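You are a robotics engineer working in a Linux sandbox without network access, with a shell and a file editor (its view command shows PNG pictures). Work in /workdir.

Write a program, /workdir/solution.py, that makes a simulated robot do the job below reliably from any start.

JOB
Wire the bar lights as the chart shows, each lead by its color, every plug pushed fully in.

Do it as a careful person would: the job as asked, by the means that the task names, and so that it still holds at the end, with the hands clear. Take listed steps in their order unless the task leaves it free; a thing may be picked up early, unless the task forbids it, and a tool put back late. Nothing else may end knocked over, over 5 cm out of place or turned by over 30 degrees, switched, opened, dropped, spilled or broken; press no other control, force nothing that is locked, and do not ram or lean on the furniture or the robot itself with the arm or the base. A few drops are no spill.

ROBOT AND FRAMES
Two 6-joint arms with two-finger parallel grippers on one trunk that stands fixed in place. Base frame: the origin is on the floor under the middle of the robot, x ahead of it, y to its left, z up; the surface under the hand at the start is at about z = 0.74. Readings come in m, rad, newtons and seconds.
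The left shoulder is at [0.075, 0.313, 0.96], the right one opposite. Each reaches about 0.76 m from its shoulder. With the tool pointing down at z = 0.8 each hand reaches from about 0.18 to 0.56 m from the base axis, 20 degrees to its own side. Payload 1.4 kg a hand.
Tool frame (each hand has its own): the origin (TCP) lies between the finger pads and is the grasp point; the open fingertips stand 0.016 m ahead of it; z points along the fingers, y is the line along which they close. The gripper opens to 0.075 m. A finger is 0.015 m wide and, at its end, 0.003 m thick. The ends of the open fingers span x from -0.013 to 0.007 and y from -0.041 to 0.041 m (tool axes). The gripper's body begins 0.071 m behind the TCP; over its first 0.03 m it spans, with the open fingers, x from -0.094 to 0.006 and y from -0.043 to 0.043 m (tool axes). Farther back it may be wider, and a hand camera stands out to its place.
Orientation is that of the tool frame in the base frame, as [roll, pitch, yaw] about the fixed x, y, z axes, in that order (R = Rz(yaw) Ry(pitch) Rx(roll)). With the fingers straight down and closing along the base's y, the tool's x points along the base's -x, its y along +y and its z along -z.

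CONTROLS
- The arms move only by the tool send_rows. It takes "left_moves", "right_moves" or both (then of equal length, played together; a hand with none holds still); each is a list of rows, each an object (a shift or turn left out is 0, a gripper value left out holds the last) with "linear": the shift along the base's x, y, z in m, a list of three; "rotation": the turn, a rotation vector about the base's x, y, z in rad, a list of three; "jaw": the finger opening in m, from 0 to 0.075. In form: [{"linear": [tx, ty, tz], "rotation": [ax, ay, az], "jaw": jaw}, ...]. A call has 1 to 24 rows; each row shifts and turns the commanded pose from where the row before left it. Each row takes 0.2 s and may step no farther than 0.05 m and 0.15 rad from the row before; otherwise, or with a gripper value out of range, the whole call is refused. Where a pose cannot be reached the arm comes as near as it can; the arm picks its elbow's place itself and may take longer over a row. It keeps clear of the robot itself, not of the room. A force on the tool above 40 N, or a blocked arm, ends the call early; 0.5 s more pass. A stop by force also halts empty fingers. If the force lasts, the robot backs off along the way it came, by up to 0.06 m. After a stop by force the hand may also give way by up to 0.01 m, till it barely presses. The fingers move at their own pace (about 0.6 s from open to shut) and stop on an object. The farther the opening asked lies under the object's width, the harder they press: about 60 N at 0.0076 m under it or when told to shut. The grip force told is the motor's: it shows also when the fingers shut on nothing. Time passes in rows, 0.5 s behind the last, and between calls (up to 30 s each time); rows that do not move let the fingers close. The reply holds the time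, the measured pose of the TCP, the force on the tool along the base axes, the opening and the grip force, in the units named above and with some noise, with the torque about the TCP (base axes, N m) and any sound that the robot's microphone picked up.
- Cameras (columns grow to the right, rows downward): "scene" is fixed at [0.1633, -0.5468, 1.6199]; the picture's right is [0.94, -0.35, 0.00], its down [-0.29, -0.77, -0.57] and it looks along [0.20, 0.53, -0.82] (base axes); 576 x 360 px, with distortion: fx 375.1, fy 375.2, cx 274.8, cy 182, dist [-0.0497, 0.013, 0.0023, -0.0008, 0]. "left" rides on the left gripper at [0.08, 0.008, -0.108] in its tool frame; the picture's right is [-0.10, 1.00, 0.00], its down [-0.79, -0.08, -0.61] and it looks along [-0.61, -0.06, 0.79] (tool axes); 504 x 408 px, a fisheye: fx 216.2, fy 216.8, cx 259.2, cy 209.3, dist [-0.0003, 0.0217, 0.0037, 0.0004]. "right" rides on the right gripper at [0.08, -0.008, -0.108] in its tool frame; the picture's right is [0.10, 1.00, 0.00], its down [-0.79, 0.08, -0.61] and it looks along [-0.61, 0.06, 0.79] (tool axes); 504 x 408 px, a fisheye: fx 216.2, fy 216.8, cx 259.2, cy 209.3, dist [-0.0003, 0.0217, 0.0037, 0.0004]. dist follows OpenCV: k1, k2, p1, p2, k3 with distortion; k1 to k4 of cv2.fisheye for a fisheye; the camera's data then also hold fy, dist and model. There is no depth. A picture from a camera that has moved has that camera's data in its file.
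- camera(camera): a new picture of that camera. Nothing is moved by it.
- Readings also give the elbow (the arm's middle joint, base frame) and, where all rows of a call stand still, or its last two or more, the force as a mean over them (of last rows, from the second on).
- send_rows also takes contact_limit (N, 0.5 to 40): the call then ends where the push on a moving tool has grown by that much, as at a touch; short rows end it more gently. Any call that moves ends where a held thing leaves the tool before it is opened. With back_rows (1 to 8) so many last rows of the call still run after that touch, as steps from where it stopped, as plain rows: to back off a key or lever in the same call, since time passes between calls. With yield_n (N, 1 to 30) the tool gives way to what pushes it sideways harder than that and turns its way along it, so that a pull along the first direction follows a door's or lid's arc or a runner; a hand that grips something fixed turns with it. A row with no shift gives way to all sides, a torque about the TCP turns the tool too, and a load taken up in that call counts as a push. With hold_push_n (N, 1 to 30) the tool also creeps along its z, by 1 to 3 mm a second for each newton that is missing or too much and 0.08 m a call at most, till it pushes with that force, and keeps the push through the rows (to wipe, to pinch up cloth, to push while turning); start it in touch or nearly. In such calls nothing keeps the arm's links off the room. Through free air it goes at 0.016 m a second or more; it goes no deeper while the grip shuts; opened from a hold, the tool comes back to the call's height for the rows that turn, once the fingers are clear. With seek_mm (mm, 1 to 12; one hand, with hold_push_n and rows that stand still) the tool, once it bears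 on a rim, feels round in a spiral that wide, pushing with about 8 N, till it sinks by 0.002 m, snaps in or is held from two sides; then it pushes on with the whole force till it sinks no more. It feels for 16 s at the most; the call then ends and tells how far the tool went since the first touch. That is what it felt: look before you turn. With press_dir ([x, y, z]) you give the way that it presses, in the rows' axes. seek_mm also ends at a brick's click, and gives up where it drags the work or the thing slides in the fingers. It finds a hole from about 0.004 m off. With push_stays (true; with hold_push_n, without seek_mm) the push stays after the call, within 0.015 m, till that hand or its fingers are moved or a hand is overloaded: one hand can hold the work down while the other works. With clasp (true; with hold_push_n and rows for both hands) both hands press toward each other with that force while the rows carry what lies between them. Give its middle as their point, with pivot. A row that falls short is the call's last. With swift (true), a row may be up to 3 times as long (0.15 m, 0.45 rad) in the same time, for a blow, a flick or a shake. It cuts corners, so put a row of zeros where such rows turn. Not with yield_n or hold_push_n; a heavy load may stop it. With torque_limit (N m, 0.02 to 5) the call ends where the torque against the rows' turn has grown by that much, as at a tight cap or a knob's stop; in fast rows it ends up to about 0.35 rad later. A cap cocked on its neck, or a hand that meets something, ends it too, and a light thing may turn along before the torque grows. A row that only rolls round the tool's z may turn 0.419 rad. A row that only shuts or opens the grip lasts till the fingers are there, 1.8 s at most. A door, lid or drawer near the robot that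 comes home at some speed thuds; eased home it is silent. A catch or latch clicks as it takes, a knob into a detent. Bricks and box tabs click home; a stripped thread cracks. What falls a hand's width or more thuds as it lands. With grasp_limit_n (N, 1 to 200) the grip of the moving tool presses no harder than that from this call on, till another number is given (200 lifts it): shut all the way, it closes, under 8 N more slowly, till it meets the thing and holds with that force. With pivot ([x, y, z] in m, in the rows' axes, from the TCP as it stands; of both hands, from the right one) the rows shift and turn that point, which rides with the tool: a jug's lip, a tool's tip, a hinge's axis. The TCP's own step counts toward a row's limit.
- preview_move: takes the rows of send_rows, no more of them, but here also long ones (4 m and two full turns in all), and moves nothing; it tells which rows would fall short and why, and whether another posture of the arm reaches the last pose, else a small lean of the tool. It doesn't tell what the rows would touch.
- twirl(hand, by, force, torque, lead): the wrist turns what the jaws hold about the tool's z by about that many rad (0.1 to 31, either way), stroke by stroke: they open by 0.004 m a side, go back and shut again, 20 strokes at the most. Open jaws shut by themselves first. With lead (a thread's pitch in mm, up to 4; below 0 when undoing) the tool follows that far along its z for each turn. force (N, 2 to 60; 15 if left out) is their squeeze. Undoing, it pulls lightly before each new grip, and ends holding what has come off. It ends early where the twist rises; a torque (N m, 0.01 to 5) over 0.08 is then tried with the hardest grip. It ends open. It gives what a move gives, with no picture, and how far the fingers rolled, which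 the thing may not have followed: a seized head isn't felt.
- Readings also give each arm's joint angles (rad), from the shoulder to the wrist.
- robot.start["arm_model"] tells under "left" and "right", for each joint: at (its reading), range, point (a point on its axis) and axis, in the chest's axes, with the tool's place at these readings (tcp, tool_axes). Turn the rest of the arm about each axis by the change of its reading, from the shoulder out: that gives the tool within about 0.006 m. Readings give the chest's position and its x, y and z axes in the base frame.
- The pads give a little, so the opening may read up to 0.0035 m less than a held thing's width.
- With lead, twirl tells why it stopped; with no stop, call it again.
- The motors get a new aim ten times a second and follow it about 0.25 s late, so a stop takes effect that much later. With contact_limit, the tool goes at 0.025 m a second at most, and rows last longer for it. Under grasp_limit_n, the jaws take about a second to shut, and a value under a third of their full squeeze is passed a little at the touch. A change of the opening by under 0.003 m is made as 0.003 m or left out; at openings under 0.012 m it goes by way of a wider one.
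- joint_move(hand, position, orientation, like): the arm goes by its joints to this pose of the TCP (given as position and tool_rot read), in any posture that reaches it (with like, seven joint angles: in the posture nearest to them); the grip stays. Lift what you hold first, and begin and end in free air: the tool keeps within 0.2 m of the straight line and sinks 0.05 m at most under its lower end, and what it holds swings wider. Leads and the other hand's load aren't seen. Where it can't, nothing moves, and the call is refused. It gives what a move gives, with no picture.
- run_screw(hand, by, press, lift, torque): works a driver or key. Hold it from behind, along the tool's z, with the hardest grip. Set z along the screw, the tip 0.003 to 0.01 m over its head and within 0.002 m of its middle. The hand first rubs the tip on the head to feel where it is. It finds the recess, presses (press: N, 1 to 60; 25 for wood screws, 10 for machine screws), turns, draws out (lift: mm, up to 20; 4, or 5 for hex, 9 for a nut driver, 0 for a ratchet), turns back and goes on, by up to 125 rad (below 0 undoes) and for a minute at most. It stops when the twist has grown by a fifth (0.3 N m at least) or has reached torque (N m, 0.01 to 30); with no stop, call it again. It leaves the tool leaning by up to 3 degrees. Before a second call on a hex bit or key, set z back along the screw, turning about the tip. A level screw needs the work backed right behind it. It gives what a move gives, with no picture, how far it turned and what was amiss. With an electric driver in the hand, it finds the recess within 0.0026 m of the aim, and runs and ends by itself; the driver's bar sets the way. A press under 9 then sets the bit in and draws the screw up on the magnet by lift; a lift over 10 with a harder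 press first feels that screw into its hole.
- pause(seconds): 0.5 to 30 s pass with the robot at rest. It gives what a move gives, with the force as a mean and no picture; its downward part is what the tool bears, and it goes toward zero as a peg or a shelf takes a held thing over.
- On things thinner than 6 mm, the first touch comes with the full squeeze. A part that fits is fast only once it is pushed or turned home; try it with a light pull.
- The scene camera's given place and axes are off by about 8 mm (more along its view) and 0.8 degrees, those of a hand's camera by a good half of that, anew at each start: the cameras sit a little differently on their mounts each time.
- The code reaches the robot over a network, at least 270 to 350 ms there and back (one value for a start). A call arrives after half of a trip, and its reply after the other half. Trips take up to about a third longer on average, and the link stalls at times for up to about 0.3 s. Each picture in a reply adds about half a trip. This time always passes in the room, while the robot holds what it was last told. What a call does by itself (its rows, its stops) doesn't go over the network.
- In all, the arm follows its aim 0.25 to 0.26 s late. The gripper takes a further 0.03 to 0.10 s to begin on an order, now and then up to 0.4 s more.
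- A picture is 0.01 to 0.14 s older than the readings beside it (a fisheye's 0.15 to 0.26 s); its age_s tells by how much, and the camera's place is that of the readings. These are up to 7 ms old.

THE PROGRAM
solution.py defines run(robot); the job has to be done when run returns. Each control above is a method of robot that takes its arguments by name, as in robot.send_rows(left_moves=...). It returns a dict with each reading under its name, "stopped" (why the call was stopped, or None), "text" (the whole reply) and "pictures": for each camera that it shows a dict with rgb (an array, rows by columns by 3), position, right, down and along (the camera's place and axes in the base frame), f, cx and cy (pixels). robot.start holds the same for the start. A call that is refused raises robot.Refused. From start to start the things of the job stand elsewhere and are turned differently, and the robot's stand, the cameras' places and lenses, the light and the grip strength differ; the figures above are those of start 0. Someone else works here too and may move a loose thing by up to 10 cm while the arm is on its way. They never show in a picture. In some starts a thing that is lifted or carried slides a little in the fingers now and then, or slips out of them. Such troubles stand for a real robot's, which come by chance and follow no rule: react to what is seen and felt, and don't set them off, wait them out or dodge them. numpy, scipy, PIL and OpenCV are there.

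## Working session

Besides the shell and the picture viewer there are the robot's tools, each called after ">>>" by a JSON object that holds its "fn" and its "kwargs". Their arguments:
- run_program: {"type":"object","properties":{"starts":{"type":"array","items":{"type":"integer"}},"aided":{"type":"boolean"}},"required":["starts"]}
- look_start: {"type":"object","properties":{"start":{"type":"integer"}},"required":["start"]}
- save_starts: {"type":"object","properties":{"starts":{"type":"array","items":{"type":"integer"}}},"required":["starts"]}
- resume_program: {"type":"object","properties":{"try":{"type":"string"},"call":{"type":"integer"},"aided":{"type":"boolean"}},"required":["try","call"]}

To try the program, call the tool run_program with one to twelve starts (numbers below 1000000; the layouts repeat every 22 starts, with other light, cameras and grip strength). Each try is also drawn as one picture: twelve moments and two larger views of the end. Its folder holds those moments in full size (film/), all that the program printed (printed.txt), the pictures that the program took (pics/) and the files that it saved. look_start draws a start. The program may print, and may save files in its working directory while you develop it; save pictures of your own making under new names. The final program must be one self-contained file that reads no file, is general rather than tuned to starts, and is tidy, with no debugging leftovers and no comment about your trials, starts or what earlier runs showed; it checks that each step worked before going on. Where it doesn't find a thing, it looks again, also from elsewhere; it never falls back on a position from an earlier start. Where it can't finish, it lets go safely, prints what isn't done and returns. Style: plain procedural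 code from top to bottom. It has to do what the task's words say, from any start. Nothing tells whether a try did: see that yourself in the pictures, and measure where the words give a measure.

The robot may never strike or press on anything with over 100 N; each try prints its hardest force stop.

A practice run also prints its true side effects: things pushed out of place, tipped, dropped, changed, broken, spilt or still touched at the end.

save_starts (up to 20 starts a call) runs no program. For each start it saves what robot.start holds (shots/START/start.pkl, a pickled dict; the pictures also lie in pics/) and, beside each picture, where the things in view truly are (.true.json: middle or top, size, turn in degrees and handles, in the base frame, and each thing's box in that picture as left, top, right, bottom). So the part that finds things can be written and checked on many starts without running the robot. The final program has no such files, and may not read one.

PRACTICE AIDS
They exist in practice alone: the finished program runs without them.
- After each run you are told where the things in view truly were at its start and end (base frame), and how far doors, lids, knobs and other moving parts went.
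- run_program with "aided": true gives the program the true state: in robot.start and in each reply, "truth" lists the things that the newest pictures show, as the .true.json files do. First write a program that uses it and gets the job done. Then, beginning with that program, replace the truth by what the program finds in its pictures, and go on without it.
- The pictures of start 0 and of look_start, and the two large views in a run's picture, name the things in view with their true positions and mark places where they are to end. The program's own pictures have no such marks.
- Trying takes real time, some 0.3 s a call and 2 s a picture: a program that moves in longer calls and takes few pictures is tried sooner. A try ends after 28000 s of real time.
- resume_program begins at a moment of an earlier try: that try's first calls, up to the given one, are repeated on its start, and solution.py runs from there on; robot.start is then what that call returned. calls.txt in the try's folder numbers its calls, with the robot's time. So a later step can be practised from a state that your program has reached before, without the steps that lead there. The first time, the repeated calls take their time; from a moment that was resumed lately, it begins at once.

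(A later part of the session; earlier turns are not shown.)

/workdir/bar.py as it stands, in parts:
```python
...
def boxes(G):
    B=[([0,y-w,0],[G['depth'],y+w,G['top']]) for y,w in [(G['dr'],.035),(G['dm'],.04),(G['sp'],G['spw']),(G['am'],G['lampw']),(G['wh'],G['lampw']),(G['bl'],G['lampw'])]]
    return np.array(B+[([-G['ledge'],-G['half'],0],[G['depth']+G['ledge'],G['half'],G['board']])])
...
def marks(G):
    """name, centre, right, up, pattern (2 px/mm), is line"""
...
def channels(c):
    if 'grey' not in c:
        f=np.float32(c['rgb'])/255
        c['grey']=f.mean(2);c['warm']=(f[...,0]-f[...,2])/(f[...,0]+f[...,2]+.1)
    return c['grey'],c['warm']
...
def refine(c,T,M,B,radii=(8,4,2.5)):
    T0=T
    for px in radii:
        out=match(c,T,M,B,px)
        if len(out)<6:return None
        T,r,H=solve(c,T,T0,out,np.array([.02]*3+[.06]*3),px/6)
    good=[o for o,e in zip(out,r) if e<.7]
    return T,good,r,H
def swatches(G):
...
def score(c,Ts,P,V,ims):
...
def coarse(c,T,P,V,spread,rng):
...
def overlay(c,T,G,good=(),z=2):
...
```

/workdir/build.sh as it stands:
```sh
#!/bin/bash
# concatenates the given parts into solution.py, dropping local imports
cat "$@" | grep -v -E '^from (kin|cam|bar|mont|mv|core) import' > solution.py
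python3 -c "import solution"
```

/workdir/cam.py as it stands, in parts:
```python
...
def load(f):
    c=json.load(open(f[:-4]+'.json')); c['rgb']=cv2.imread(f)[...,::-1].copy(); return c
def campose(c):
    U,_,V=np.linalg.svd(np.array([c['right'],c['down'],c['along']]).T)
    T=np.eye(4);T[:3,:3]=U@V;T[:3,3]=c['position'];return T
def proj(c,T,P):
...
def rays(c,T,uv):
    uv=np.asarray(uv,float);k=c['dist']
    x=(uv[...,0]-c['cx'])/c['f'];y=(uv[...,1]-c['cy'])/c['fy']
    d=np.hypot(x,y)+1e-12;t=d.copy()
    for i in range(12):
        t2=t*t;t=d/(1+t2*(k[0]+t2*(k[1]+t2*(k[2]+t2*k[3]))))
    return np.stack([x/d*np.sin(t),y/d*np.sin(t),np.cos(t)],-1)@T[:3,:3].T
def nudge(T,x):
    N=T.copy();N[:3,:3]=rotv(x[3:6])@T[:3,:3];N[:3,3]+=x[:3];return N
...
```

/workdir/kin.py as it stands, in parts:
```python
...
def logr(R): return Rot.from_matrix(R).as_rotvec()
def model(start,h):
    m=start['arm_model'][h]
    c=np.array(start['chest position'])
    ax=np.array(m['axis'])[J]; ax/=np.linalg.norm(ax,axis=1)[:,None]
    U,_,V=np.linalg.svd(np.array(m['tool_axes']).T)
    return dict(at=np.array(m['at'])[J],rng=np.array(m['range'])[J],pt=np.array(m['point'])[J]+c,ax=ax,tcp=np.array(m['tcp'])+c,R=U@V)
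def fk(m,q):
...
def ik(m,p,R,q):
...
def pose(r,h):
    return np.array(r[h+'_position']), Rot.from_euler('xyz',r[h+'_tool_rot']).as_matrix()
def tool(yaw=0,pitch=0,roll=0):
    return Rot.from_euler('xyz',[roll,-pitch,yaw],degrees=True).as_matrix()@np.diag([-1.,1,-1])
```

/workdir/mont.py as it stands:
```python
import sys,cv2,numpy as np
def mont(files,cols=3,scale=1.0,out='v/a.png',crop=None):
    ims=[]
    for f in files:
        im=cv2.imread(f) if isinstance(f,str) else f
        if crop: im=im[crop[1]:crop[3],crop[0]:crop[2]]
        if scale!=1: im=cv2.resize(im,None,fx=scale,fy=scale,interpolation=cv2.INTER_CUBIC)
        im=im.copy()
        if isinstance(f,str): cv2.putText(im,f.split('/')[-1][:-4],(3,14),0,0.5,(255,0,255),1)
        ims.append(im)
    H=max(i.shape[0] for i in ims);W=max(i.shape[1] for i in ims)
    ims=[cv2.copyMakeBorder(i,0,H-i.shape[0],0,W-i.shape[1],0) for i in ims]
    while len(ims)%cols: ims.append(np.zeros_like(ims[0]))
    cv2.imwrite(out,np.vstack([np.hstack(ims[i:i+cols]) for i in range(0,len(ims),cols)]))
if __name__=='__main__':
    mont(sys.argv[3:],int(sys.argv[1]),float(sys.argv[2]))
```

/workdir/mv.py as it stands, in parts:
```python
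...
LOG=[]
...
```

View /workdir/runs/006_start3/film.png

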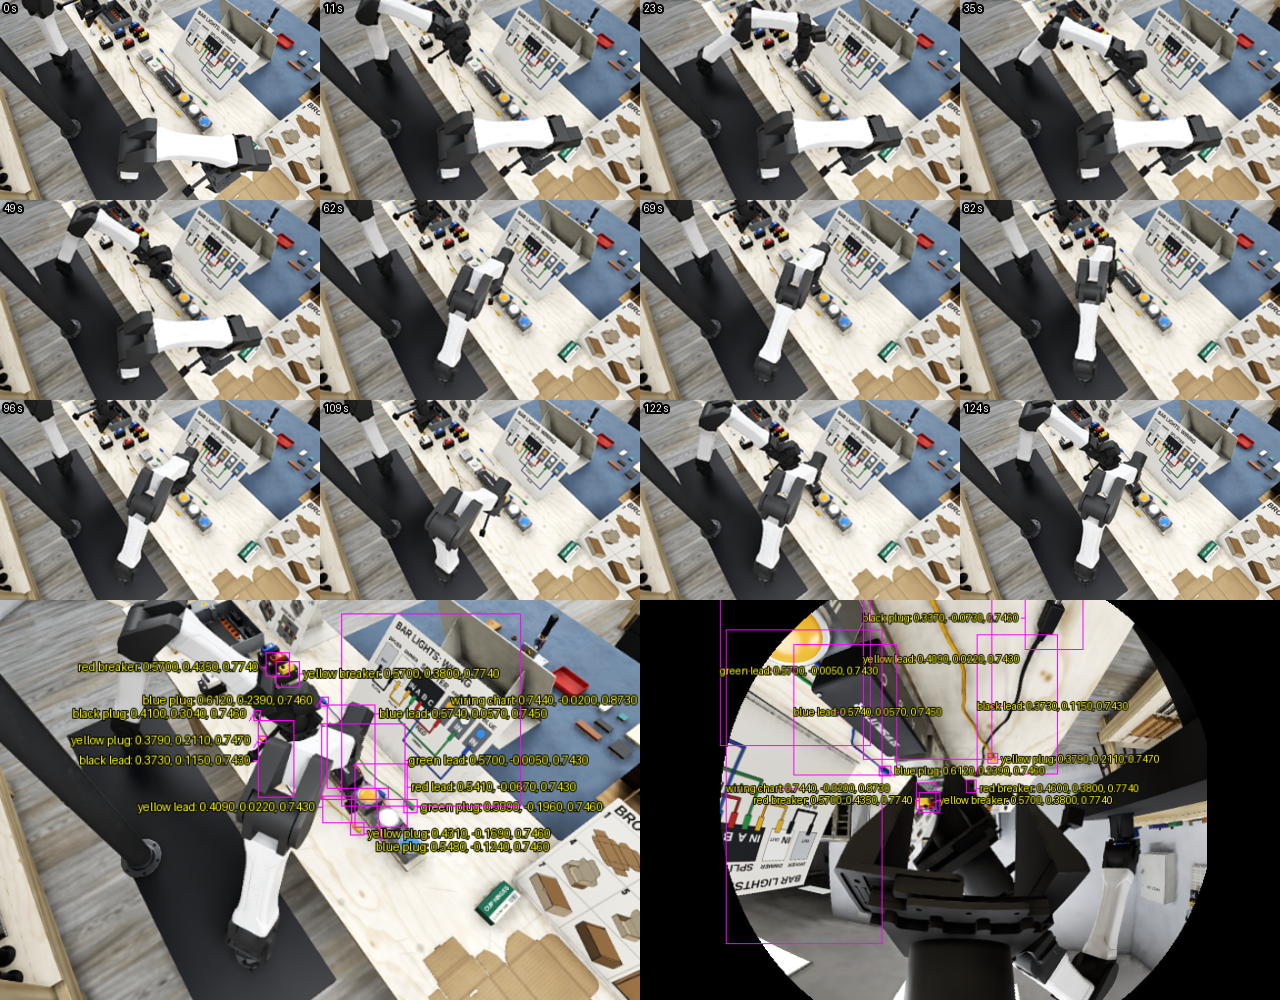

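```bash
cd /workdir; ls runs/006_start3/pics | head -100 | tr '\n' ' '; cat t7.py; cat t6.py | head -60
```

```text
000_left.json 000_left.png 000_right.json 000_right.png 000_scene.json 000_scene.png 003_left.json 003_left.png 006_left.json 006_left.png 008_left.json 008_left.png 011_left.json 011_left.png 013_left.json 013_left.png 016_left.json 016_left.png 018_left.json 018_left.png 021_left.json 021_left.png 023_left.json 023_left.png 026_left.json 026_left.png 028_left.json 028_left.png 030_left.json 030_left.png 033_left.json 033_left.png 036_left.json 036_left.png 038_left.json 038_left.png 040_left.json 040_left.png 043_left.json 043_left.png 045_left.json 045_left.png 048_right.json 048_right.png 050_right.json 050_right.png 053_right.json 053_right.png 055_right.json 055_right.png 058_right.json 058_right.png 060_right.json 060_right.png 063_right.json 063_right.png 065_right.json 065_right.png 068_right.json 068_right.png 070_right.json 070_right.png 073_right.json 073_right.png 075_right.json 075_right.png 078_right.json 078_right.png 080_right.json 080_right.png 082_right.json 082_right.png 085_right.json 085_right.png 087_right.json 087_right.png 090_right.json 090_right.png 096_right.json 096_right.png 099_right.json 099_right.png 100_left.json 100_left.png 101_scene.json 101_scene.png from cam import *; from kin import *
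import pickle
from scipy.optimize import least_squares
np.set_printoptions(precision=1,suppress=True,linewidth=200)
OUT=pickle.load(open('poses2.pkl','rb'));PS,g=pickle.load(open('poses3.pkl','rb'))
def T4(p,R):T=np.eye(4);T[:3,:3]=R;T[:3,3]=p;return T
def chain(m,q):
    R=np.eye(3);t=np.zeros(3);A=[];P=[]
    for i in range(6):
        A.append(R@m['ax'][i]);P.append(R@m['pt'][i]+t)
        Q=rotv(m['ax'][i]*(q[i]-m['at'][i]));t=R@(m['pt'][i]-Q@m['pt'][i])+t;R=R@Q
    return np.array(A),np.array(P),T4(R@m['tcp']+t,R@m['R'])
def grav(m,q):
    A,P,T=chain(m,q);com=[P[0],(P[1]+P[2])/2,(P[2]+P[3])/2,(P[3]+P[4])/2,P[5],(T@[-.04,0,-.09,1])[:3]];ms=[0,1.4,1.,.45,.35,.7]
    return np.array([sum(A[i]@np.cross(com[k]-P[i],[0,0,-9.8*ms[k]]) for k in range(i,6)) for i in range(6)])
DATA={}
for s,(O,R) in OUT.items():
    L=pickle.load(open(f'runs/006_start{s}/log.pkl','rb'));S=L[0][1];Hs={i:H for i,h,T,good,H in R}
    for h in('left','right'):
        m=model(S,h);mount=np.linalg.inv(T4(*pose(S,h)))@campose(S['pictures'][h]);D=[]
        for s2,i,T in PS:
            if s2!=s or L[i][1]!=h:continue
            q=L[i][3][h];T=T.copy();T[:3,3]+=O+[g[-2],0,0]
            mv=[e for e in L[:i] if e[0]=='move'][-1]
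            D.append((q,T,np.linalg.cholesky(Hs[i]).T,grav(m,q),np.clip((mv[2][h]-q)/np.array([3,15,13,12,10,7])*1e3,-1,1)))
        DATA[s,h]=(m,mount,D[:-2] if h=='right' else D)
pickle.dump(DATA,open('caldata.pkl','wb'))
def err(x,m,mount,D,use):
    x=x.reshape(-1,6)*np.array(use)[:,None];E=[]
    for q,T,W,tau,sg in D:
        F=chain(m,q+x[0]+x[2]*tau+x[3]*sg+x[5]*(q-[0,.7,1.4,.7,1.57,0]))[2]@nudge(mount,x[1]*[.3,.3,.3,1,1,1])
        F=nudge(F,np.r_[x[4,:3]*.3+np.cross(x[4,3:],F[:3,3]-[.45,0,.75]),x[4,3:]])
        E.append(np.r_[T[:3,3]-F[:3,3],logr(T[:3,:3]@F[:3,:3].T)])
    return np.array(E)
if __name__=='__main__':
  for use in ([1,1,0,0,0,0],[1,1,1,0,0,0],[1,1,1,1,0,0],[1,1,1,1,1,0],[1,1,1,1,1,1]):
    print(use)
    for k,(m,mount,D) in DATA.items():
        W=np.array([d[2] for d in D])
        s=least_squares(lambda x:np.r_[np.einsum('nij,nj->ni',W,err(x,m,mount,D,use)).ravel(),x/.05],np.zeros(36),loss='soft_l1',f_scale=2)
        E=err(s.x,m,mount,D,use);print(k,len(D),'chi %.1f'%np.sqrt(np.mean(s.fun[:-36]**2)),E.std(0)*[1e3,1e3,1e3,57.3,57.3,57.3],*([x*1e3 for x,u in zip(s.x.reshape(6,6),use) if u] if use==[1,1,1,1,0,0] else []))
from plug import *
import pickle
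from scipy.sparse import lil_matrix
np.set_printoptions(precision=2,suppress=True,linewidth=200)
OUT=pickle.load(open('poses2.pkl','rb'));A=pickle.load(open('anch.pkl','rb'))
keys=['dr','dm','sp','am','wh','bl','hole','lab','board','ledge','top','depth','textx','ds','ss','lampx','lampz']
C0=np.array([m[1] for m in marks(G)]);D=np.array([(np.array([m[1] for m in marks({**G,k:G[k]+1e-4})])-C0)/1e-4 for k in keys])
M=marks(G)
import json
c=json.load(open('shots/0/pics/000_left.json'))
V=[(s,i,T,good) for s,(O,R) in OUT.items() for i,h,T,good,H in R]
n=len(keys)+2
def res1(g,T,v):
    s,i,_,good=v
    C=C0+np.tensordot(g[:-2],D,1)
    r=np.einsum('nij,nj->ni',np.array([o[3] for o in good]),proj(c,T,C[[o[0] for o in good]])-np.array([o[2] for o in good])).ravel()
    a=[(proj(c,T,p+[-g[-2],0,0]+d*.0005)-uv)*.3 for p,d,uv,_ in A[s,i]]
    return np.concatenate([r]+a)
g=np.zeros(n);Ts=[v[2] for v in V]
for it in range(8):
    S=np.eye(n)*(.2/.01)**2;b=S@g;keep=[];allr=[]
    for T,v in zip(Ts,V):
        r=res1(g,T,v);allr.append(r);w=1/np.sqrt(1+(r/.4)**2)
        Jg=np.stack([(res1(g+e*1e-5,T,v)-r)/1e-5 for e in np.eye(n)],1)*w[:,None];Jt=np.stack([(res1(g,nudge(T,e*1e-5),v)-r)/1e-5 for e in np.eye(6)],1)*w[:,None];r=r*w
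        Hi=np.linalg.inv(Jt.T@Jt);K=Jg.T@Jt
        S+=Jg.T@Jg-K@Hi@K.T;b+=Jg.T@r-K@Hi@Jt.T@r;keep.append((Hi,K,Jt.T@r))
    dg=-np.linalg.solve(S,b);g+=dg
    Ts=[nudge(T,-Hi@(jr+K.T@dg)) for T,(Hi,K,jr) in zip(Ts,keep)]
    r=np.concatenate(allr);print('rms',np.sqrt(np.mean(r[r!=0]**2)))
sd=np.sqrt(np.diag(np.linalg.inv(S)))*.2
for k,a,e in zip(keys+['x0','axial'],g,sd):print(k,'%.2f +- %.2f'%((G.get(k,0)+a)*1e3,e*1e3),end='; ')
pickle.dump(([(v[0],v[1],T) for v,T in zip(V,Ts)],g),open('poses3.pkl','wb'))
```

```bash
cd /workdir; python3 mont.py 3 1 $(ls runs/006_start3/pics/*left.png | sed -n '1p;2p;3p;4p;6p;8p')
```

```text
(no output)
```

View /workdir/v/a.png

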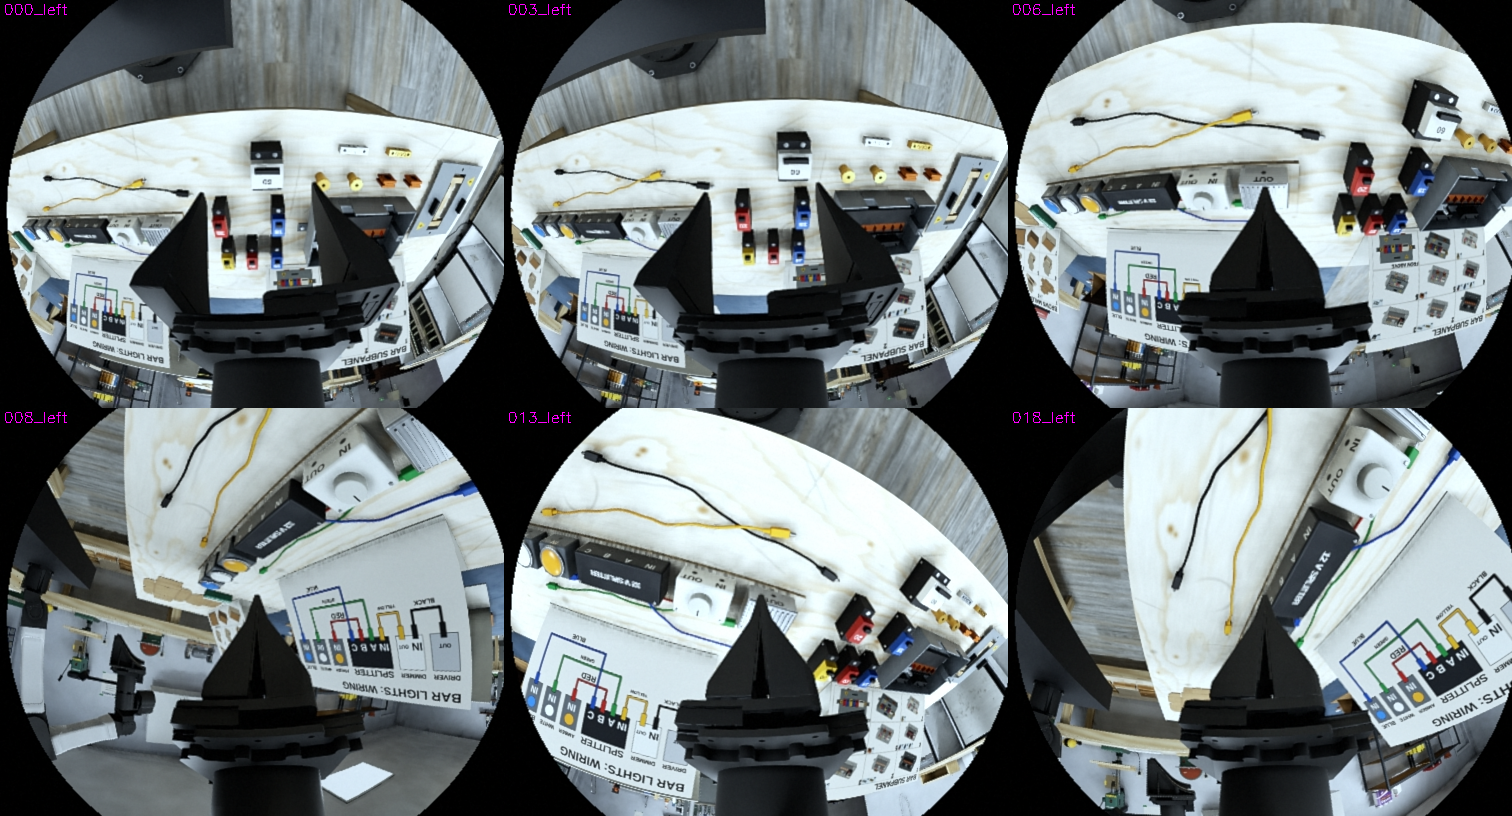

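```bash
cd /workdir; cat > t10.py <<'EOF'
from bar import *; from kin import *; from mont import mont
import pickle,glob
np.set_printoptions(precision=2,suppress=True,linewidth=220)
def T4(p,R):T=np.eye(4);T[:3,:3]=R;T[:3,3]=p;return T
def tip(grey,uv):
    u,v=np.int32(uv);w=grey[v-25:v+35,u-30:u+31]
    dark=np.percentile(w,5);bright=np.percentile(w,70)
    a=np.clip((bright-w)/(bright-dark),0,1)
    n,lab=cv2.connectedComponents(np.uint8(a>.6));k=np.bincount(lab[-1],a[-1]>.6).argmax()
    a=a*cv2.dilate(np.uint8(lab==k),np.ones((5,5)))
    wd=a.sum(1);i=np.argmax(wd>6);f=(6-wd[i-1])/(wd[i]-wd[i-1])
    return np.array([u-30+(a[i-1:i+1].sum(0)@np.arange(61))/a[i-1:i+1].sum(),v-25+i-1+f]),bright,dark
if __name__=='__main__':
  R={};ims=[]
  for s in range(40):
    S=pickle.load(open(f'shots/{s}/start.pkl','rb'))
    for h in('left','right'):
        c=S['pictures'][h];M=np.linalg.inv(T4(*pose(S,h)))@campose(c);o=[]
        for sg in(-1,1):
            t,b,d=tip(channels(c)[0],proj(c,M,[.006,sg*.0385,.016]))
            r=rays(c,M,t);P=M[:3,3]+r*(.006-M[0,3])/r[0];o.append(np.r_[t,P[1:]*1e3,b,d])
        R.setdefault(h,[]).append(np.concatenate(o))
  for h in R:
    a=np.array(R[h]);print(h,np.median(a,0),'\n',1.48*np.median(abs(a-np.median(a,0)),0));print('sep',np.percentile(a[:,6]-a[:,0],[10,50,90]),'dv',np.percentile(a[:,7]-a[:,1],[10,50,90]))
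  print(M)
EOF
python3 t10.py
```

```text
left [201.05 190.61 -39.74  14.59   0.92   0.06    nan 179.48    nan    nan   0.87   0.06] 
 [4.44 5.4  2.58 7.06 0.06 0.02  nan 5.28  nan  nan 0.06 0.01]
sep [nan nan nan] dv [-13.97 -10.32  -8.96]
right [199.85 182.48 -39.56  10.86   0.72   0.08 316.64 192.55  38.3   10.44   0.88   0.07] 
 [5.18 5.26 3.97 6.07 0.13 0.02 5.2  4.26 3.75 5.82 0.08 0.03]
sep [109.08 116.94 121.97] dv [ 8.57  9.51 10.93]
[[ 0.1  -0.79 -0.61  0.08]
 [ 1.    0.08  0.06 -0.01]
 [-0.   -0.61  0.79 -0.11]
 [ 0.    0.    0.    1.  ]]/workdir/t10.py:12: RuntimeWarning: invalid value encountered in scalar divide
  return np.array([u-30+(a[i-1:i+1].sum(0)@np.arange(61))/a[i-1:i+1].sum(),v-25+i-1+f]),bright,dark
```

```bash
cd /workdir; cat > core.py <<'EOF'
from kin import *
from cam import *
from bar import *
from scipy.optimize import least_squares
import time
ARM={};LOG=[]
DRAG=np.array([3,15,13,12,10,7])*1e-3
CAL_SD=np.r_[[.06]*6,[.004]*3,[.006]*3,.2,.2,.02,[.002]*6]
MARKS=marks(G);BOXES=boxes(G);SWATCHES=swatches(G);RNG=np.random.default_rng(0)
def frame(p,R):
    T=np.eye(4);T[:3,:3]=R;T[:3,3]=p;return T
def setup(robot):
    S=robot.start;LOG.append(('start',S))
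    for h in ('left','right'):
        m=model(S,h);ARM[h]=m
        m.update(name=h,q=m['at'].copy(),cmd=m['at'].copy(),side=np.zeros(6),lag=np.array([-DRAG,DRAG]),cal=np.zeros(21),views=[],tips=[],jaw=S[h+'_grip_width'],force=np.zeros(3),
                 mount=np.linalg.inv(frame(*pose(S,h)))@campose(S['pictures'][h]),origin=np.array([.5,0,.74]))
def hand_at(m,q=None,side=None,cal=None):
    q=m['q'] if q is None else q;side=m['side'] if side is None else side;cal=m['cal'] if cal is None else cal
    p,R,_=fk(m,q+cal[:6]+cal[15:]*side)
    return frame(p-m['origin']+cal[12:15],R)
def mount_of(m,cal=None): return nudge(m['mount'],(m['cal'] if cal is None else cal)[6:12])
def eye_at(m): return hand_at(m)@mount_of(m)
def joints_for(m,F,seed=None,margin=.03):
    q,e=ik(m,F[:3,3]+m['origin']-m['cal'][12:15],F[:3,:3],(m['q'] if seed is None else seed)+m['cal'][:6])
    q=q-m['cal'][:6]
    if e>3e-4 or (np.minimum(q-m['rng'][:,0],m['rng'][:,1]-q)<margin).any(): return None
    return q
def gap(A,B): return np.r_[A[:3,3]-B[:3,3],logr(A[:3,:3]@B[:3,:3].T)]
def calibrate(m):
    def res(x):
        cal=x*CAL_SD;M=mount_of(m,cal);out=[x]
        for q,side,T,W in m['views']: out.append(W@gap(T,hand_at(m,q,side,cal)@M))
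        for lens,P,uv in m['tips']: out.append((proj(lens,M,P)-uv)/[.4,1.])
        return np.concatenate(out)
    s=least_squares(res,m['cal']/CAL_SD,loss='soft_l1',f_scale=2.5,max_nfev=8)
    m['cal']=s.x*CAL_SD
    return s
def note(r):
    for h,m in ARM.items():
        q=ik(m,*pose(r,h),np.array(r[h+'_joint angles'])[J])[0]
        m['side']=np.clip(m['side']+(q-m['q'])/.002,-1,1);m['q']=q;m['jaw']=r[h+'_grip_width'];m['force']=np.array(r[h+'_contact_force'])
    ex=[l for l in r['text'].split('\n') if not l.startswith(('left_','right_','chest','time','left joints','right joints'))]
    if ex or r['stopped']: print('  !',r['stopped'],ex)
    LOG.append(('move',r,{h:ARM[h]['cmd'].copy() for h in ARM}))
    return r
def rows_to(m,q0,q1,pace):
    n=1
    while True:
        ps=[fk(m,q0+(q1-q0)*k/n)[:2] for k in range(n+1)]
        st=[(b[0]-a[0],logr(b[1]@a[1].T)) for a,b in zip(ps,ps[1:])]
        big=max(max(np.linalg.norm(d)/.04,np.linalg.norm(w)/.14) for d,w in st)/pace
        if big<=1:return [dict(linear=list(d),rotation=list(w)) for d,w in st]
        n=max(n+1,int(n*big))
def command(robot,m,path,pace=1.,jaw=None,**kw):
    rows=[]
    for q in path: rows+=rows_to(m,m['cmd'],q,pace);m['cmd']=q
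    if jaw is not None: rows[0]['jaw']=jaw
    for i in range(0,len(rows),24):
        r=note(robot.send_rows(**{m['name']+'_moves':rows[i:i+24]},**kw))
        if r['stopped']:break
    return r
def drive(robot,m,qs,pace=1.,jaw=None,tol=.002,**kw):
    """through the joint readings qs, leading each joint by its friction"""
    path=[];last=m['q'];cmd=m['cmd']
    for q in qs:
        way=np.where(abs(q-last)>tol,np.sign(q-last),0)
        cmd=np.where(way==0,cmd,q+np.where(way>0,m['lag'][1],m['lag'][0]));path.append(cmd);last=np.where(way==0,last,q)
    r=command(robot,m,path,pace,jaw,**kw)
    if not r['stopped']:
        lag=m['cmd']-m['q']
        m['lag'][1]=np.where(way>0,np.clip(lag,-DRAG,3*DRAG),m['lag'][1]);m['lag'][0]=np.where(way<0,np.clip(lag,-3*DRAG,DRAG),m['lag'][0])
    return r
def settle(robot,m,F,tol=.0005,tries=5):
    for k in range(tries):
        e=gap(F,hand_at(m))
        if np.linalg.norm(e[:3])<tol and np.linalg.norm(e[3:])<.012:break
        q=joints_for(m,F,margin=0)
        drive(robot,m,[q-m['cal'][15:]*np.sign(q-m['q'])],.3,tol=.001)
    return k,gap(F,hand_at(m))
def go(robot,m,F,pace=1.,jaw=None,**kw):
    q=joints_for(m,F)
    if q is None: print('unreachable',m['name'],F[:3,3]);return None
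    return drive(robot,m,[q-m['cal'][15:]*np.sign(q-m['q'])],pace,jaw,**kw)
def glide(robot,m,F,pace=.5,jaw=None,**kw):
    F0=hand_at(m);e=gap(F,F0);n=int(max(np.linalg.norm(e[:3])/.03,np.linalg.norm(e[3:])/.2))+1;qs=[m['q']]
    for k in range(1,n+1):
        qs.append(joints_for(m,nudge(F0,e*k/n),qs[-1],0))
        if qs[-1] is None: print('unreachable',m['name'],F[:3,3]);return None
    qs[-1]=qs[-1]-m['cal'][15:]*np.sign(qs[-1]-qs[-2])
    return drive(robot,m,qs[1:],pace,jaw,**kw)
def grip(robot,m,jaw,**kw):
    return note(robot.send_rows(**{m['name']+'_moves':[{'jaw':jaw},{},{}]},**kw))
def snap(robot,m):
    r=robot.camera(camera=m['name']);c=dict(r['pictures'][m['name']])
    LOG.append(('pic',m['name'],dict(c),{k:{n:np.copy(a[n]) for n in('q','side','cal','origin','jaw')} for k,a in ARM.items()},r.get('truth')))
    c['T']=eye_at(m);c['truth']=r.get('truth')
    return c
def sight_bar(m,c,wide):
    T=c['T'];fit=None
    if wide:
        T,s=coarse(c,T,*SWATCHES,np.array([.02]*3+[.05]*3)*wide,RNG)
    fit=refine(c,T,MARKS,BOXES,(8,4,2.5) if wide else (4,2.5))
    if fit is None: return False
    T,good,r,H=fit
    if sum(MARKS[o[0]][0][:5]=='label' for o in good)<3 or len(good)<max(12,.7*len(r)):return False
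    C=np.linalg.inv(H+np.eye(6))*2+np.diag([.0004**2]*3+[.002**2]*3)
    m['views'].append((m['q'].copy(),m['side'].copy(),T,np.linalg.cholesky(np.linalg.inv(C)).T));c['seen']=T
    return True
def find_bar(m,c):
    T=c['T'];ims=[cv2.GaussianBlur(i,(0,0),3) for i in channels(c)]
    xs=np.array([[x,y,0,0,0,0] for x in np.arange(-.16,.161,.01) for y in np.arange(-.26,.261,.015)])
    s=score(c,np.array([nudge(T,x) for x in xs]),*SWATCHES,ims)
    for k in range(6):
        x=xs[s.argmax()];s[np.linalg.norm(xs-x,axis=1)<.04]=-9
        c['T']=nudge(T,x)
        if sight_bar(m,c,1):return k+1
    return 0
def finger_tip(grey,uv):
    u,v=np.int32(uv);w=grey[v-25:v+35,u-30:u+31]
    dark=np.percentile(w,5);bright=np.percentile(w,70)
    a=np.clip((bright-w)/(bright-dark),0,1)
    n,lab=cv2.connectedComponents(np.uint8(a>.6));k=np.bincount(lab[-1],a[-1]>.6).argmax()
    a=np.clip((a-.1)/.8,0,1)*cv2.dilate(np.uint8(lab==k),np.ones((5,5)))
    wd=a.sum(1);i=np.argmax(wd>6);f=(6-wd[i-1])/(wd[i]-wd[i-1])
    return np.array([u-30+(a[i-1:i+1].sum(0)@np.arange(61))/a[i-1:i+1].sum(),v-25+i-1+f])
def at(x,y,z,yaw=0,pitch=0,roll=0): return frame([x,y,z],tool(yaw,pitch,roll))
def learn_arm(robot,m):
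    s=1 if m['name']=='left' else -1
    for y in (.12,.0,.24):
        go(robot,m,at(-.12,s*y,.17,0,20),jaw=.075);c=snap(robot,m)
        k=find_bar(m,c)
        if k:break
    calibrate(m);pics=[c];print('found',k,m['cal'][12:15])
    for x,y,z,yaw,pitch,roll in [(-.06,.2,.11,-10,35,10),(-.05,.24,.1,-45,20,-10),(-.07,.04,.1,25,15,10),(-.04,.08,.075,0,30,0),(-.05,-.06,.1,-50,35,-10),(-.05,-.1,.09,-5,30,0),(-.08,.12,.14,-20,5,15),(-.04,.16,.08,30,40,-10)]:
        if not go(robot,m,at(x,s*y,z+.04*(len(m['views'])<3),s*yaw,pitch,s*roll)):continue
        c=snap(robot,m);pics.append(c);ok=sight_bar(m,c,0 if len(m['views'])>3 else .5) or sight_bar(m,c,.5)
        if ok: print('view',(gap(c['seen'],c['T'])*[1e3,1e3,1e3,57,57,57]).round(1));calibrate(m)
        else: print('view failed')
    grey=np.max([channels(c)[0] for c in pics],0);lens={k:v for k,v in c.items() if k in('model','f','fy','cx','cy','dist')}
    for sg in(-1,1):
        P=np.array([.006,sg*.039,.012]);uv=finger_tip(grey,proj(c,mount_of(m),P));M=mount_of(m);r=rays(c,M,uv)
        print('tip',uv.round(1),((M[:3,3]+r*(.006-M[0,3])/r[0])*1e3).round(1));m['tips'].append((lens,P,uv))
    calibrate(m);print('cal',(m['cal']*1e3).round(1))
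EOF
cat > e2.py <<'EOF'
from core import *
def run(robot):
    np.set_printoptions(precision=2,suppress=True,linewidth=200)
    setup(robot)
    for h,s in (('left',1),('right',-1)):
        m=ARM[h];t=time.time();learn_arm(robot,m);print('t',time.time()-t)
        for y in (.14,.02,.03):
            F=at(-.04,s*y,.035,0,30);go(robot,m,F);print('go',gap(F,hand_at(m))*1e3)
            k,e=settle(robot,m,F);print('settle',k,e*1e3,m['lag']*1e3);c=snap(robot,m)
            if sight_bar(m,c,0):print('view',(gap(c['seen'],c['T'])*[1e3,1e3,1e3,57,57,57]).round(1))
        go(robot,m,at(-.1,s*.1,.15,0,20));go(robot,m,at(-.18,s*.35,.22))
    pickle.dump((LOG,ARM),open('log.pkl','wb'))
EOF
sed -i "s/(kin|cam|bar|mont|mv|core)/(kin|cam|bar|mont|mv|core|plug|act|see)/" build.sh; ./build.sh kin.py cam.py bar.py core.py e2.py
```

```text
(no output)
```

>>> {"fn": "run_program", "kwargs": {"starts": [0,15], "aided": true}}

```text
start 0: the program ran to its end; ended at 110 s after 77 calls; force stops 0; side effects: none; picture: runs/007_start0/film.png
truly, at the start (base frame, m): black lead middle [0.344, 0.192, 0.743]; black plug middle [0.345, 0.384, 0.746], turned -31.0 degrees; black plug middle [0.343, 0.001, 0.746], turned -9.0 degrees; yellow lead middle [0.41, 0.105, 0.743]; yellow plug middle [0.4, 0.296, 0.746], turned -36.0 degrees; yellow plug middle [0.421, -0.087, 0.746], turned -55.0 degrees; green lead middle [0.568, 0.192, 0.744]; green plug middle [0.572, 0.383, 0.746], turned -104.0 degrees; green plug middle [0.592, 0.002, 0.746], turned -80.0 degrees; red lead middle [0.577, 0.119, 0.743]; red plug middle [0.581, 0.308, 0.746], turned -172.0 degrees; red plug middle [0.544, -0.069, 0.746], turned 7.0 degrees; blue lead middle [0.618, 0.089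, 0.743]; blue plug middle [0.619, 0.28, 0.746], turned 13.0 degrees; blue plug middle [0.618, -0.103, 0.746], turned 11.0 degrees; brown mailer left front ear middle [0.327, -0.493, 0.741], turned to -0.0 degrees (shut 90.0, open 0.0)
truly, at the end (base frame, m): black lead middle [0.344, 0.192, 0.743]; black plug middle [0.345, 0.384, 0.746], turned -31.0 degrees; black plug middle [0.343, 0.001, 0.746], turned -9.0 degrees; yellow lead middle [0.41, 0.105, 0.743]; yellow plug middle [0.4, 0.296, 0.746], turned -36.0 degrees; yellow plug middle [0.421, -0.087, 0.746], turned -55.0 degrees; green lead middle [0.568, 0.192, 0.744]; green plug middle [0.572, 0.383, 0.746], turned -104.0 degrees; red lead middle [0.577, 0.119, 0.743]; red plug middle [0.581, 0.308, 0.746], turned -172.0 degrees; blue lead middle [0.618, 0.089, 0.743]; blue plug middle [0.619, 0.28, 0.746], turned 13.0 degrees; blue plug middle [0.618, -0.103, 0.746], turned 11.0 degrees; main breaker middle [0.35, 0.57, 0.774], turned -90.0 degrees; red breaker middle [0.46, 0.48, 0.774], turned -90.0 degrees; brown mailer left inner wall middle [0.403, -0.429, 0.741], turned to 0.0 degrees (shut 90.0, open 0.0)
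truly, parts that move: brown mailer left front ear turns from 90 (shut) to 0 (open) degrees: -0 at the start, -0 to -0 on the way, -0 at the end; brown mailer left inner wall turns from 90 (shut) to 0 (open) degrees: 0 at the start, 0 to 0 on the way, 0 at the end
found 1 [ 0.02 -0.1   0.  ]
view [-7.3 12.6 -1.6 -3.1 -5.4  0.4]
view [  0.6  10.7 -10.1  -2.2  -1.1   1.4]
view [ 1.   0.7 -4.1  0.2 -0.5  0.2]
view [-3.1  0.5 -5.   0.3 -1.8  0. ]
view [-1.4  1.8 -1.   1.  -0.2  0.4]
view [-1.4  1.4 -5.5  0.4 -1.1 -0.1]
view [-0.   0.2  1.1  0.   0.4  0.2]
view [-3.   0.8 -5.9 -0.  -2.2 -0.3]
tip [206.7 184.7] [  6.  -39.2  13.1]
tip [317.2 174.8] [ 6.  39.3 13.4]
cal [-13.3   9.5  -1.6 -93.2 -46.6  36.    0.3  -2.7  -9.8  -3.6  -9.8   0.5  13.5 -75.4   5.6  -2.2   1.1   0.8   0.1  -1.3  -0.6]
t 16.117679595947266
go [ 1.26  0.15  1.33 -3.16 -9.61  1.34]
settle 4 [ 0.4  -0.34 -0.32  1.52  0.11 -0.01] [[ -1.56 -16.86  -7.95  -7.57  -6.1   -3.61]
 [  4.19   9.55   9.55  -0.24   4.82   2.08]]
view [-1.4  0.9 -7.9  0.1 -2.7 -0.1]
go [-1.4   3.27 -2.33 11.28  2.02  8.94]
settle 4 [ 0.57 -0.76  0.92 -3.57 -0.99 -2.4 ] [[ -5.59 -16.86  -5.99  -7.57  -4.15  -1.36]
 [  1.84  10.47   8.24  -0.67   4.13   4.52]]
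view [-2.1  0.6 -9.4  0.  -3.2 -0.1]
go [ 1.31 -2.86  2.33 -8.15 -8.04 -8.06]
settle 4 [-0.09  0.12  0.1   1.65 -0.85  1.45] [[ -2.81 -16.96  -8.11 -12.49  -6.59  -1.65]
 [  4.74  13.11   8.57   2.39   5.56   3.62]]
view [-2.2  0.8 -9.5  0.1 -3.1 -0.1]
found 1 [ 0.02 -0.09  0.  ]
view [ 4.  -4.5 -1.7 -1.9  0.3  2.2]
view [ 9.9 -1.3  3.2  0.   1.4 -0. ]
view [ 0.3  2.  -2.  -0.2 -0.   0. ]
view [-2.7  1.5 -6.6 -0.3 -1.5  0.2]
view [ 1.8 -2.1 -3.7 -0.  -0.7  0.2]
unreachable right [-0.05  0.1   0.09]
view [ 3.4  1.7  3.5 -0.   0.6 -0.1]
view [-2.9 -0.1 -9.4  0.  -2.8 -0.2]
tip [207.7 191.4] [  6.  -38.6   9.8]
tip [316.4 199.4] [ 6.  40.  10.5]
cal [ -8.1   2.4  -0.2   8.2   1.6 -59.8  11.   -3.9  -5.9  -3.7  -6.5  -0.4  35.7 -77.4  -0.   -2.   -1.1  -0.5  -2.3  -0.5  -0.2]
t 13.981309652328491
go [ 0.4   0.04  1.38  1.68  3.35 -3.89]
settle 3 [ 0.15  0.14  0.01  1.94 -1.17 -0.47] [[ -4.67 -18.36 -11.39  -6.49  -6.14  -4.63]
 [  3.1   13.07   2.46  14.28   6.48  10.3 ]]
view [-1.1 -0.6 -6.8 -0.2 -2.  -0. ]
go [ 2.07  0.26  0.12 -2.65  2.91  2.35]
settle 4 [-1.58 -0.23  1.   -5.3   2.69  4.14] [[ -3.13 -26.64 -17.12  -1.48  -6.49  -3.73]
 [  0.04  15.56   5.48  14.84   1.74  -0.18]]
view [-1.5  0.2 -6.5 -0.2 -1.6  0. ]
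go [-0.33 -0.38 -3.49 -5.3   5.16  4.46]
settle 4 [-1.25 -1.8  -2.31 -4.5   2.72 -0.95] [[ -2.35 -18.72  -9.89 -10.62  -4.94  -8.26]
 [  2.34  16.92  13.92   6.8    8.56   3.89]]
view [-1.7  0.3 -8.7 -0.2 -2.5 -0. ]

start 15: the program ran to its end; ended at 119 s after 82 calls; force stops 0; side effects: none; picture: runs/007_start15/film.png
truly, at the start (base frame, m): black lead middle [0.397, -0.053, 0.743]; black plug middle [0.389, 0.137, 0.746], turned -37.0 degrees; black plug middle [0.376, -0.241, 0.746], turned -57.0 degrees; yellow lead middle [0.429, 0.076, 0.744]; yellow plug middle [0.491, 0.256, 0.746], turned -146.0 degrees; yellow plug middle [0.356, -0.1, 0.746], turned -83.0 degrees; green lead middle [0.678, 0.059, 0.743]; green plug middle [0.704, 0.25, 0.746], turned 5.0 degrees; green plug middle [0.655, -0.131, 0.746], turned 1.0 degrees; red lead middle [0.618, -0.111, 0.743]; red plug middle [0.62, 0.081, 0.746], turned -45.0 degrees; red plug middle [0.615, -0.302, 0.746], turned -27.0 degrees; blue lead middle [0.64, -0.006, 0.743]; blue plug middle [0.633, 0.186, 0.746], turned -50.0 degrees; blue plug middle [0.647, -0.197, 0.746], turned -15.0 degrees; main breaker middle [0.4, 0.47, 0.774], turned -90.0 degrees
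truly, at the end (base frame, m): black lead middle [0.397, -0.053, 0.743]; black plug middle [0.389, 0.137, 0.746], turned -37.0 degrees; black plug middle [0.376, -0.241, 0.746], turned -57.0 degrees; yellow lead middle [0.429, 0.076, 0.744]; yellow plug middle [0.491, 0.256, 0.746], turned -146.0 degrees; yellow plug middle [0.356, -0.1, 0.746], turned -83.0 degrees; green lead middle [0.678, 0.059, 0.743]; green plug middle [0.704, 0.25, 0.746], turned 5.0 degrees; green plug middle [0.655, -0.131, 0.746], turned 1.0 degrees; red lead middle [0.618, -0.111, 0.743]; red plug middle [0.62, 0.081, 0.746], turned -45.0 degrees; red plug middle [0.615, -0.302, 0.746], turned -27.0 degrees; blue lead middle [0.64, -0.006, 0.743]; blue plug middle [0.633, 0.186, 0.746], turned -50.0 degrees; blue plug middle [0.647, -0.197, 0.746], turned -15.0 degrees; main breaker middle [0.4, 0.47, 0.774], turned -90.0 degrees
.8 -0.4 -3.  -0.  -0.5  0.4]
view [-0.  -0.6 -6.6  0.3 -1.7 -0. ]
view [-2.   0.7 -2.8  1.2 -1.1  0.2]
  ! None ['left hand out of reach, approached as far as the arm can: row 7 (row 7: the arm would meet the other arm; short by 0.004 m and 0.105 rad)']
view [-2.9  1.8 -7.   0.6 -1.6 -0.3]
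view [ 3.6 -0.3  2.3 -0.1  0.6  0.1]
view [-3.   0.8 -7.7 -0.1 -2.5 -0.3]
tip [203.1 190.5] [  6.  -39.6  13.3]
tip [316.4 180.5] [ 6.  39.4 13.7]
cal [  -0.6   20.     4.9    9.8   18.1 -101.5    1.9    0.4   -4.4    0.6   -7.     0.9   -8.9   14.2    7.5   -3.    -0.3    0.4   -1.    -1.7   -1.2]
t 15.871694087982178
go [ -9.87  -0.01   5.12  58.66 -38.24 231.86]
settle 4 [ -0.56  -7.94   1.27  33.81 -44.2  214.66] [[  3.   -15.1    8.41 -22.4   10.     7.  ]
 [  9.    12.07  16.68 -12.    30.    21.  ]]
view [ 0.6 -0.6 -6.7  0.  -2.6 -0.1]
go [ -0.9  -11.01   2.16  36.13 -43.9  223.62]
settle 4 [ -0.96  -9.67   4.76  14.86 -71.07 217.32] [[  3.    11.31 -39.   -22.4   10.     7.  ]
 [  9.    44.29  16.68  36.    30.    21.  ]]
view [-1.8 -0.6 -8.4  0.4 -2.8  0.1]
go [  6.45  -7.84  15.29  12.86 -69.56 218.45]
settle 4 [  0.77  -6.06   5.35  15.02 -67.21 216.52] [[  3.    11.57 -39.    12.    10.     7.  ]
 [  9.    40.85 -13.    36.    30.    21.  ]]
view [-1.4 -0.4 -7.6  0.3 -2.8  0.1]
found 1 [-0.02  0.02  0.  ]
view [-9.6  2.9 -7.3  2.2 -5.2 -2.2]
view [10.1 -5.7 -7.1 -0.2 -0.2  1. ]
view [-3.2 -1.9 -6.9 -0.  -0.5 -0.4]
view [-0.3 -0.7 -2.4 -0.3 -1.  -0.2]
view [ 0.2 -4.2  0.7 -1.   0.2 -0.2]
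view [-3.2 -2.  -7.4 -0.2 -1.9  0.1]
view [-0.   0.3  1.5 -0.   0.3 -0.3]
view [-2.7  0.6 -7.5 -0.2 -2.5 -0.2]
tip [209.2 186. ] [  6.  -37.1   4. ]
tip [321.2 195.4] [ 6.  38.7  4.3]
cal [  3.2  16.8 -15.  -72.8   3.8  54.4   5.3  -3.4  -3.6   7.6  -7.6  -1.  -35.3  12.1   4.1  -3.5   0.1  -0.3   0.2  -1.3  -1. ]
t 15.241337060928345
go [ 1.74  2.08  1.59  1.6  -6.82 -4.49]
settle 4 [  2.64   0.65   2.71   4.27 -11.41   0.17] [[ -4.02 -16.17 -10.02  -3.35  -4.75  -5.84]
 [  5.58  10.96   4.78   6.84   8.6    6.19]]
view [-0.3  0.4 -3.9  0.1 -1.8 -0.2]
go [-2.22 -3.65 -2.72 -5.85  2.66 -3.67]
settle 4 [-0.55 -0.88 -1.82 -3.16  6.03 -1.44] [[ -4.97 -23.24  -2.4  -10.03  -3.68  -3.78]
 [  5.23   6.84  16.8   -1.74   4.57   5.92]]
view [-0.9 -1.5 -8.2 -0.3 -2.7 -0.1]
go [ 1.35  1.26  1.18  2.29 -6.09  8.2 ]
settle 4 [-0.63  0.07 -0.96  1.61  0.47 -4.06] [[ -4.75 -22.69  -7.89 -15.58  -3.64  -4.17]
 [  6.59   9.79   2.34  -0.29   6.26   4.22]]
view [-1.2 -0.2 -6.8 -0.1 -2.4  0.1]
```

```bash
cd /workdir; cat > t11.py <<'EOF'
from core import *; from mont import mont
np.set_printoptions(precision=1,suppress=True,linewidth=220)
L,A=pickle.load(open('runs/007_start0/log.pkl','rb'))
P=[e for e in L if e[0]=='pic'];ims=[]
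for k in (10,22):
    _,h,c,st,_=P[k];m=A[h];T=hand_at(m,st[h]['q'],st[h]['side'])@mount_of(m)
    T2,good,r,H=refine(c,T,MARKS,BOXES,(4,2.5));print(gap(T2,T)*1e3,np.sqrt(np.diag(np.linalg.inv(H)))*1e3,[(MARKS[o[0]][0]) for o in good],r)
    ims.append(overlay(c,T2,G,good,3)[200:900])
mont(ims,1)
mv=[e for e in L if e[0]=='move']
pq=None
for e in mv[9:27]:
    m=A['left'];r=e[1];q=ik(m,*pose(r,'left'),np.array(r['left_joint angles'])[J])[0];c=e[2]['left']
    if pq is not None: print('%.1f'%r['time'],(c-pc)*1e3,(q-pq)*1e3,(c-q)*1e3,r['left_contact_force'])
    pq,pc=q,c
EOF
python3 t11.py
```

```text
[ -2.1   0.6  -9.4   0.4 -56.   -1.6] [ 0.7  0.2  2.3  0.4 13.2  0.8] ['label0', 'hole0', 'label1', 'hole1', 'label2', 'hole2', 'label4', 'label5', 'label7', 'hole7', 'label8', 'hole8', 'label9', 'hole9', 'strip', 'strip', 'foot', 'foot', 'foot', 'foot', 'foot'] [0.2 0.2 0.1 0.3 0.2 0.5 0.5 0.2 0.3 0.3 0.1 0.2 0.1 0.4 0.3 0.5 0.3 0.4 0.3 0.2 0.2]
[ -1.7   0.3  -8.7  -3.1 -44.3  -0.7] [ 0.6  0.2  2.3  0.4 12.8  0.8] ['label0', 'hole0', 'label1', 'hole1', 'label2', 'hole2', 'hole3', 'label5', 'label6', 'label7', 'hole7', 'label8', 'hole8', 'label9', 'hole9', 'strip', 'foot', 'foot', 'foot', 'foot', 'foot', 'foot'] [0.2 0.2 0.2 0.3 0.1 0.4 0.7 0.1 0.3 0.2 0.6 0.1 0.1 0.3 0.1 0.3 0.8 0.8 0.4 0.2 0.9 0.2 0.3 0.4 0.4 0.4]
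33.7 [-14.9 -25.9  15.5 -26.3  18.6  10. ] [ -7.4  -0.    3.4 -13.9   8.5   2.6] [ -5.6 -16.3   9.6 -10.5  -1.3   0.5] [2.9, -0.9, -1.2]
34.8 [ 13.5  -2.4   0.   15.9 -19.3  -9.8] [  4.7  -1.9   3.5   5.7 -13.2  -5.3] [  3.1 -16.9   6.   -0.3  -7.5  -4. ] [1.6, 0.1, -1.4]
35.8 [-12.    0.  -10.5 -12.3  12.7   8.7] [-6.  -0.2  0.4 -5.   1.3  0.6] [ -2.9 -16.6  -4.9  -7.6   4.    4.1] [1.0, -0.8, -2.2]
36.9 [13.2  0.  -2.4 10.   5.3  3.6] [ 6.1 -0.7 -0.7  2.6  4.5  5.7] [  4.2 -15.9  -6.6  -0.2   4.8   2.1] [-0.1, 0.5, -1.6]
37.9 [-10.4   0.   -1.7   0.  -14.1  -9.3] [-4.7 -2.1 -0.4 -0.5 -3.1 -3.6] [ -1.6 -13.9  -7.9   0.2  -6.1  -3.6] [-1.6, 0.4, -0.8]
40.2 [ 308.5  153.7 -247.6  167.2  154.3  274.6] [ 303.4  127.8 -253.4  167.5  132.   265.3] [ 3.4 12.  -2.1 -0.1 16.2  5.7] [-1.7, 2.0, 1.5]
41.2 [-10.2   2.5  15.8   0.   11.4   3.6] [-3.3  3.2  5.5  0.7 14.4  2.3] [-3.4 11.3  8.2 -0.8 13.2  6.9] [-1.0, 0.6, 1.2]
42.3 [  9.4   0.    0.    0.  -24.9   1.3] [ 4.7 -1.9  4.4 -2.  -6.6  2.2] [ 1.3 13.2  3.8  1.2 -5.1  6. ] [-1.7, 1.3, 1.6]
43.4 [-11.3  -0.7 -10.    0.1  21.9 -11.7] [-4.8  2.  -3.   2.   9.1 -0. ] [-5.2 10.5 -3.2 -0.7  7.7 -5.8] [-1.6, 0.8, 0.5]
44.4 [  9.1   0.   -1.1   0.  -21.   -2.1] [ 2.1 -0.3  0.8 -0.  -9.1 -6.5] [ 1.8 10.8 -5.  -0.7 -4.2 -1.4] [0.4, -0.5, 1.0]
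45.5 [-10.9   0.   -1.8   0.   15.4  12.9] [-3.5  1.  -0.8 -0.4  7.1  7. ] [-5.6  9.8 -6.  -0.3  4.1  4.5] [-2.0, 0.7, 0.5]
47.1 [-22.2 -40.6  39.5 -25.7 -24.2 -28.7] [-24.8  -9.2  25.  -11.  -10.7 -19.2] [ -3.  -21.7   8.6 -15.   -9.4  -5. ] [3.0, -2.7, -1.6]
48.2 [11.8 -4.8  0.  -7.4 -5.2 -3.6] [ 5.1 -9.6  4.3 -9.9 -3.9 -0.4] [  3.7 -17.    4.3 -12.5 -10.7  -8.3] [0.7, -0.3, -1.5]
49.5 [ -9.2  30.  -12.6  14.1  16.1  -3.3] [-3.2  1.  -0.7 -0.2  2.6 -9. ] [-2.3 12.  -7.6  1.9  2.9 -2.5] [-0.5, 0.9, 0.9]
50.5 [ 11.1   1.6  -1.6   2.6 -17.4  14. ] [ 4.  -0.3 -1.1  2.1 -7.9  7.9] [ 4.7 13.9 -8.1  2.4 -6.6  3.6] [-2.7, 1.1, 0.3]
51.6 [-10.4   1.8   0.    0.   16.2  -8.3] [-2.9  2.6 -1.2  0.1  4.  -3. ] [-2.8 13.1 -6.9  2.3  5.6 -1.7] [-0.9, 1.6, 0.3]
53.9 [-137.4 -441.9   51.5  515.8 -134.7  -97.5] [-137.1 -415.2   37.4  511.7 -116.1  -91.5] [ -3.1 -13.6   7.2   6.5 -13.1  -7.7] [3.0, -2.1, -0.3]
```

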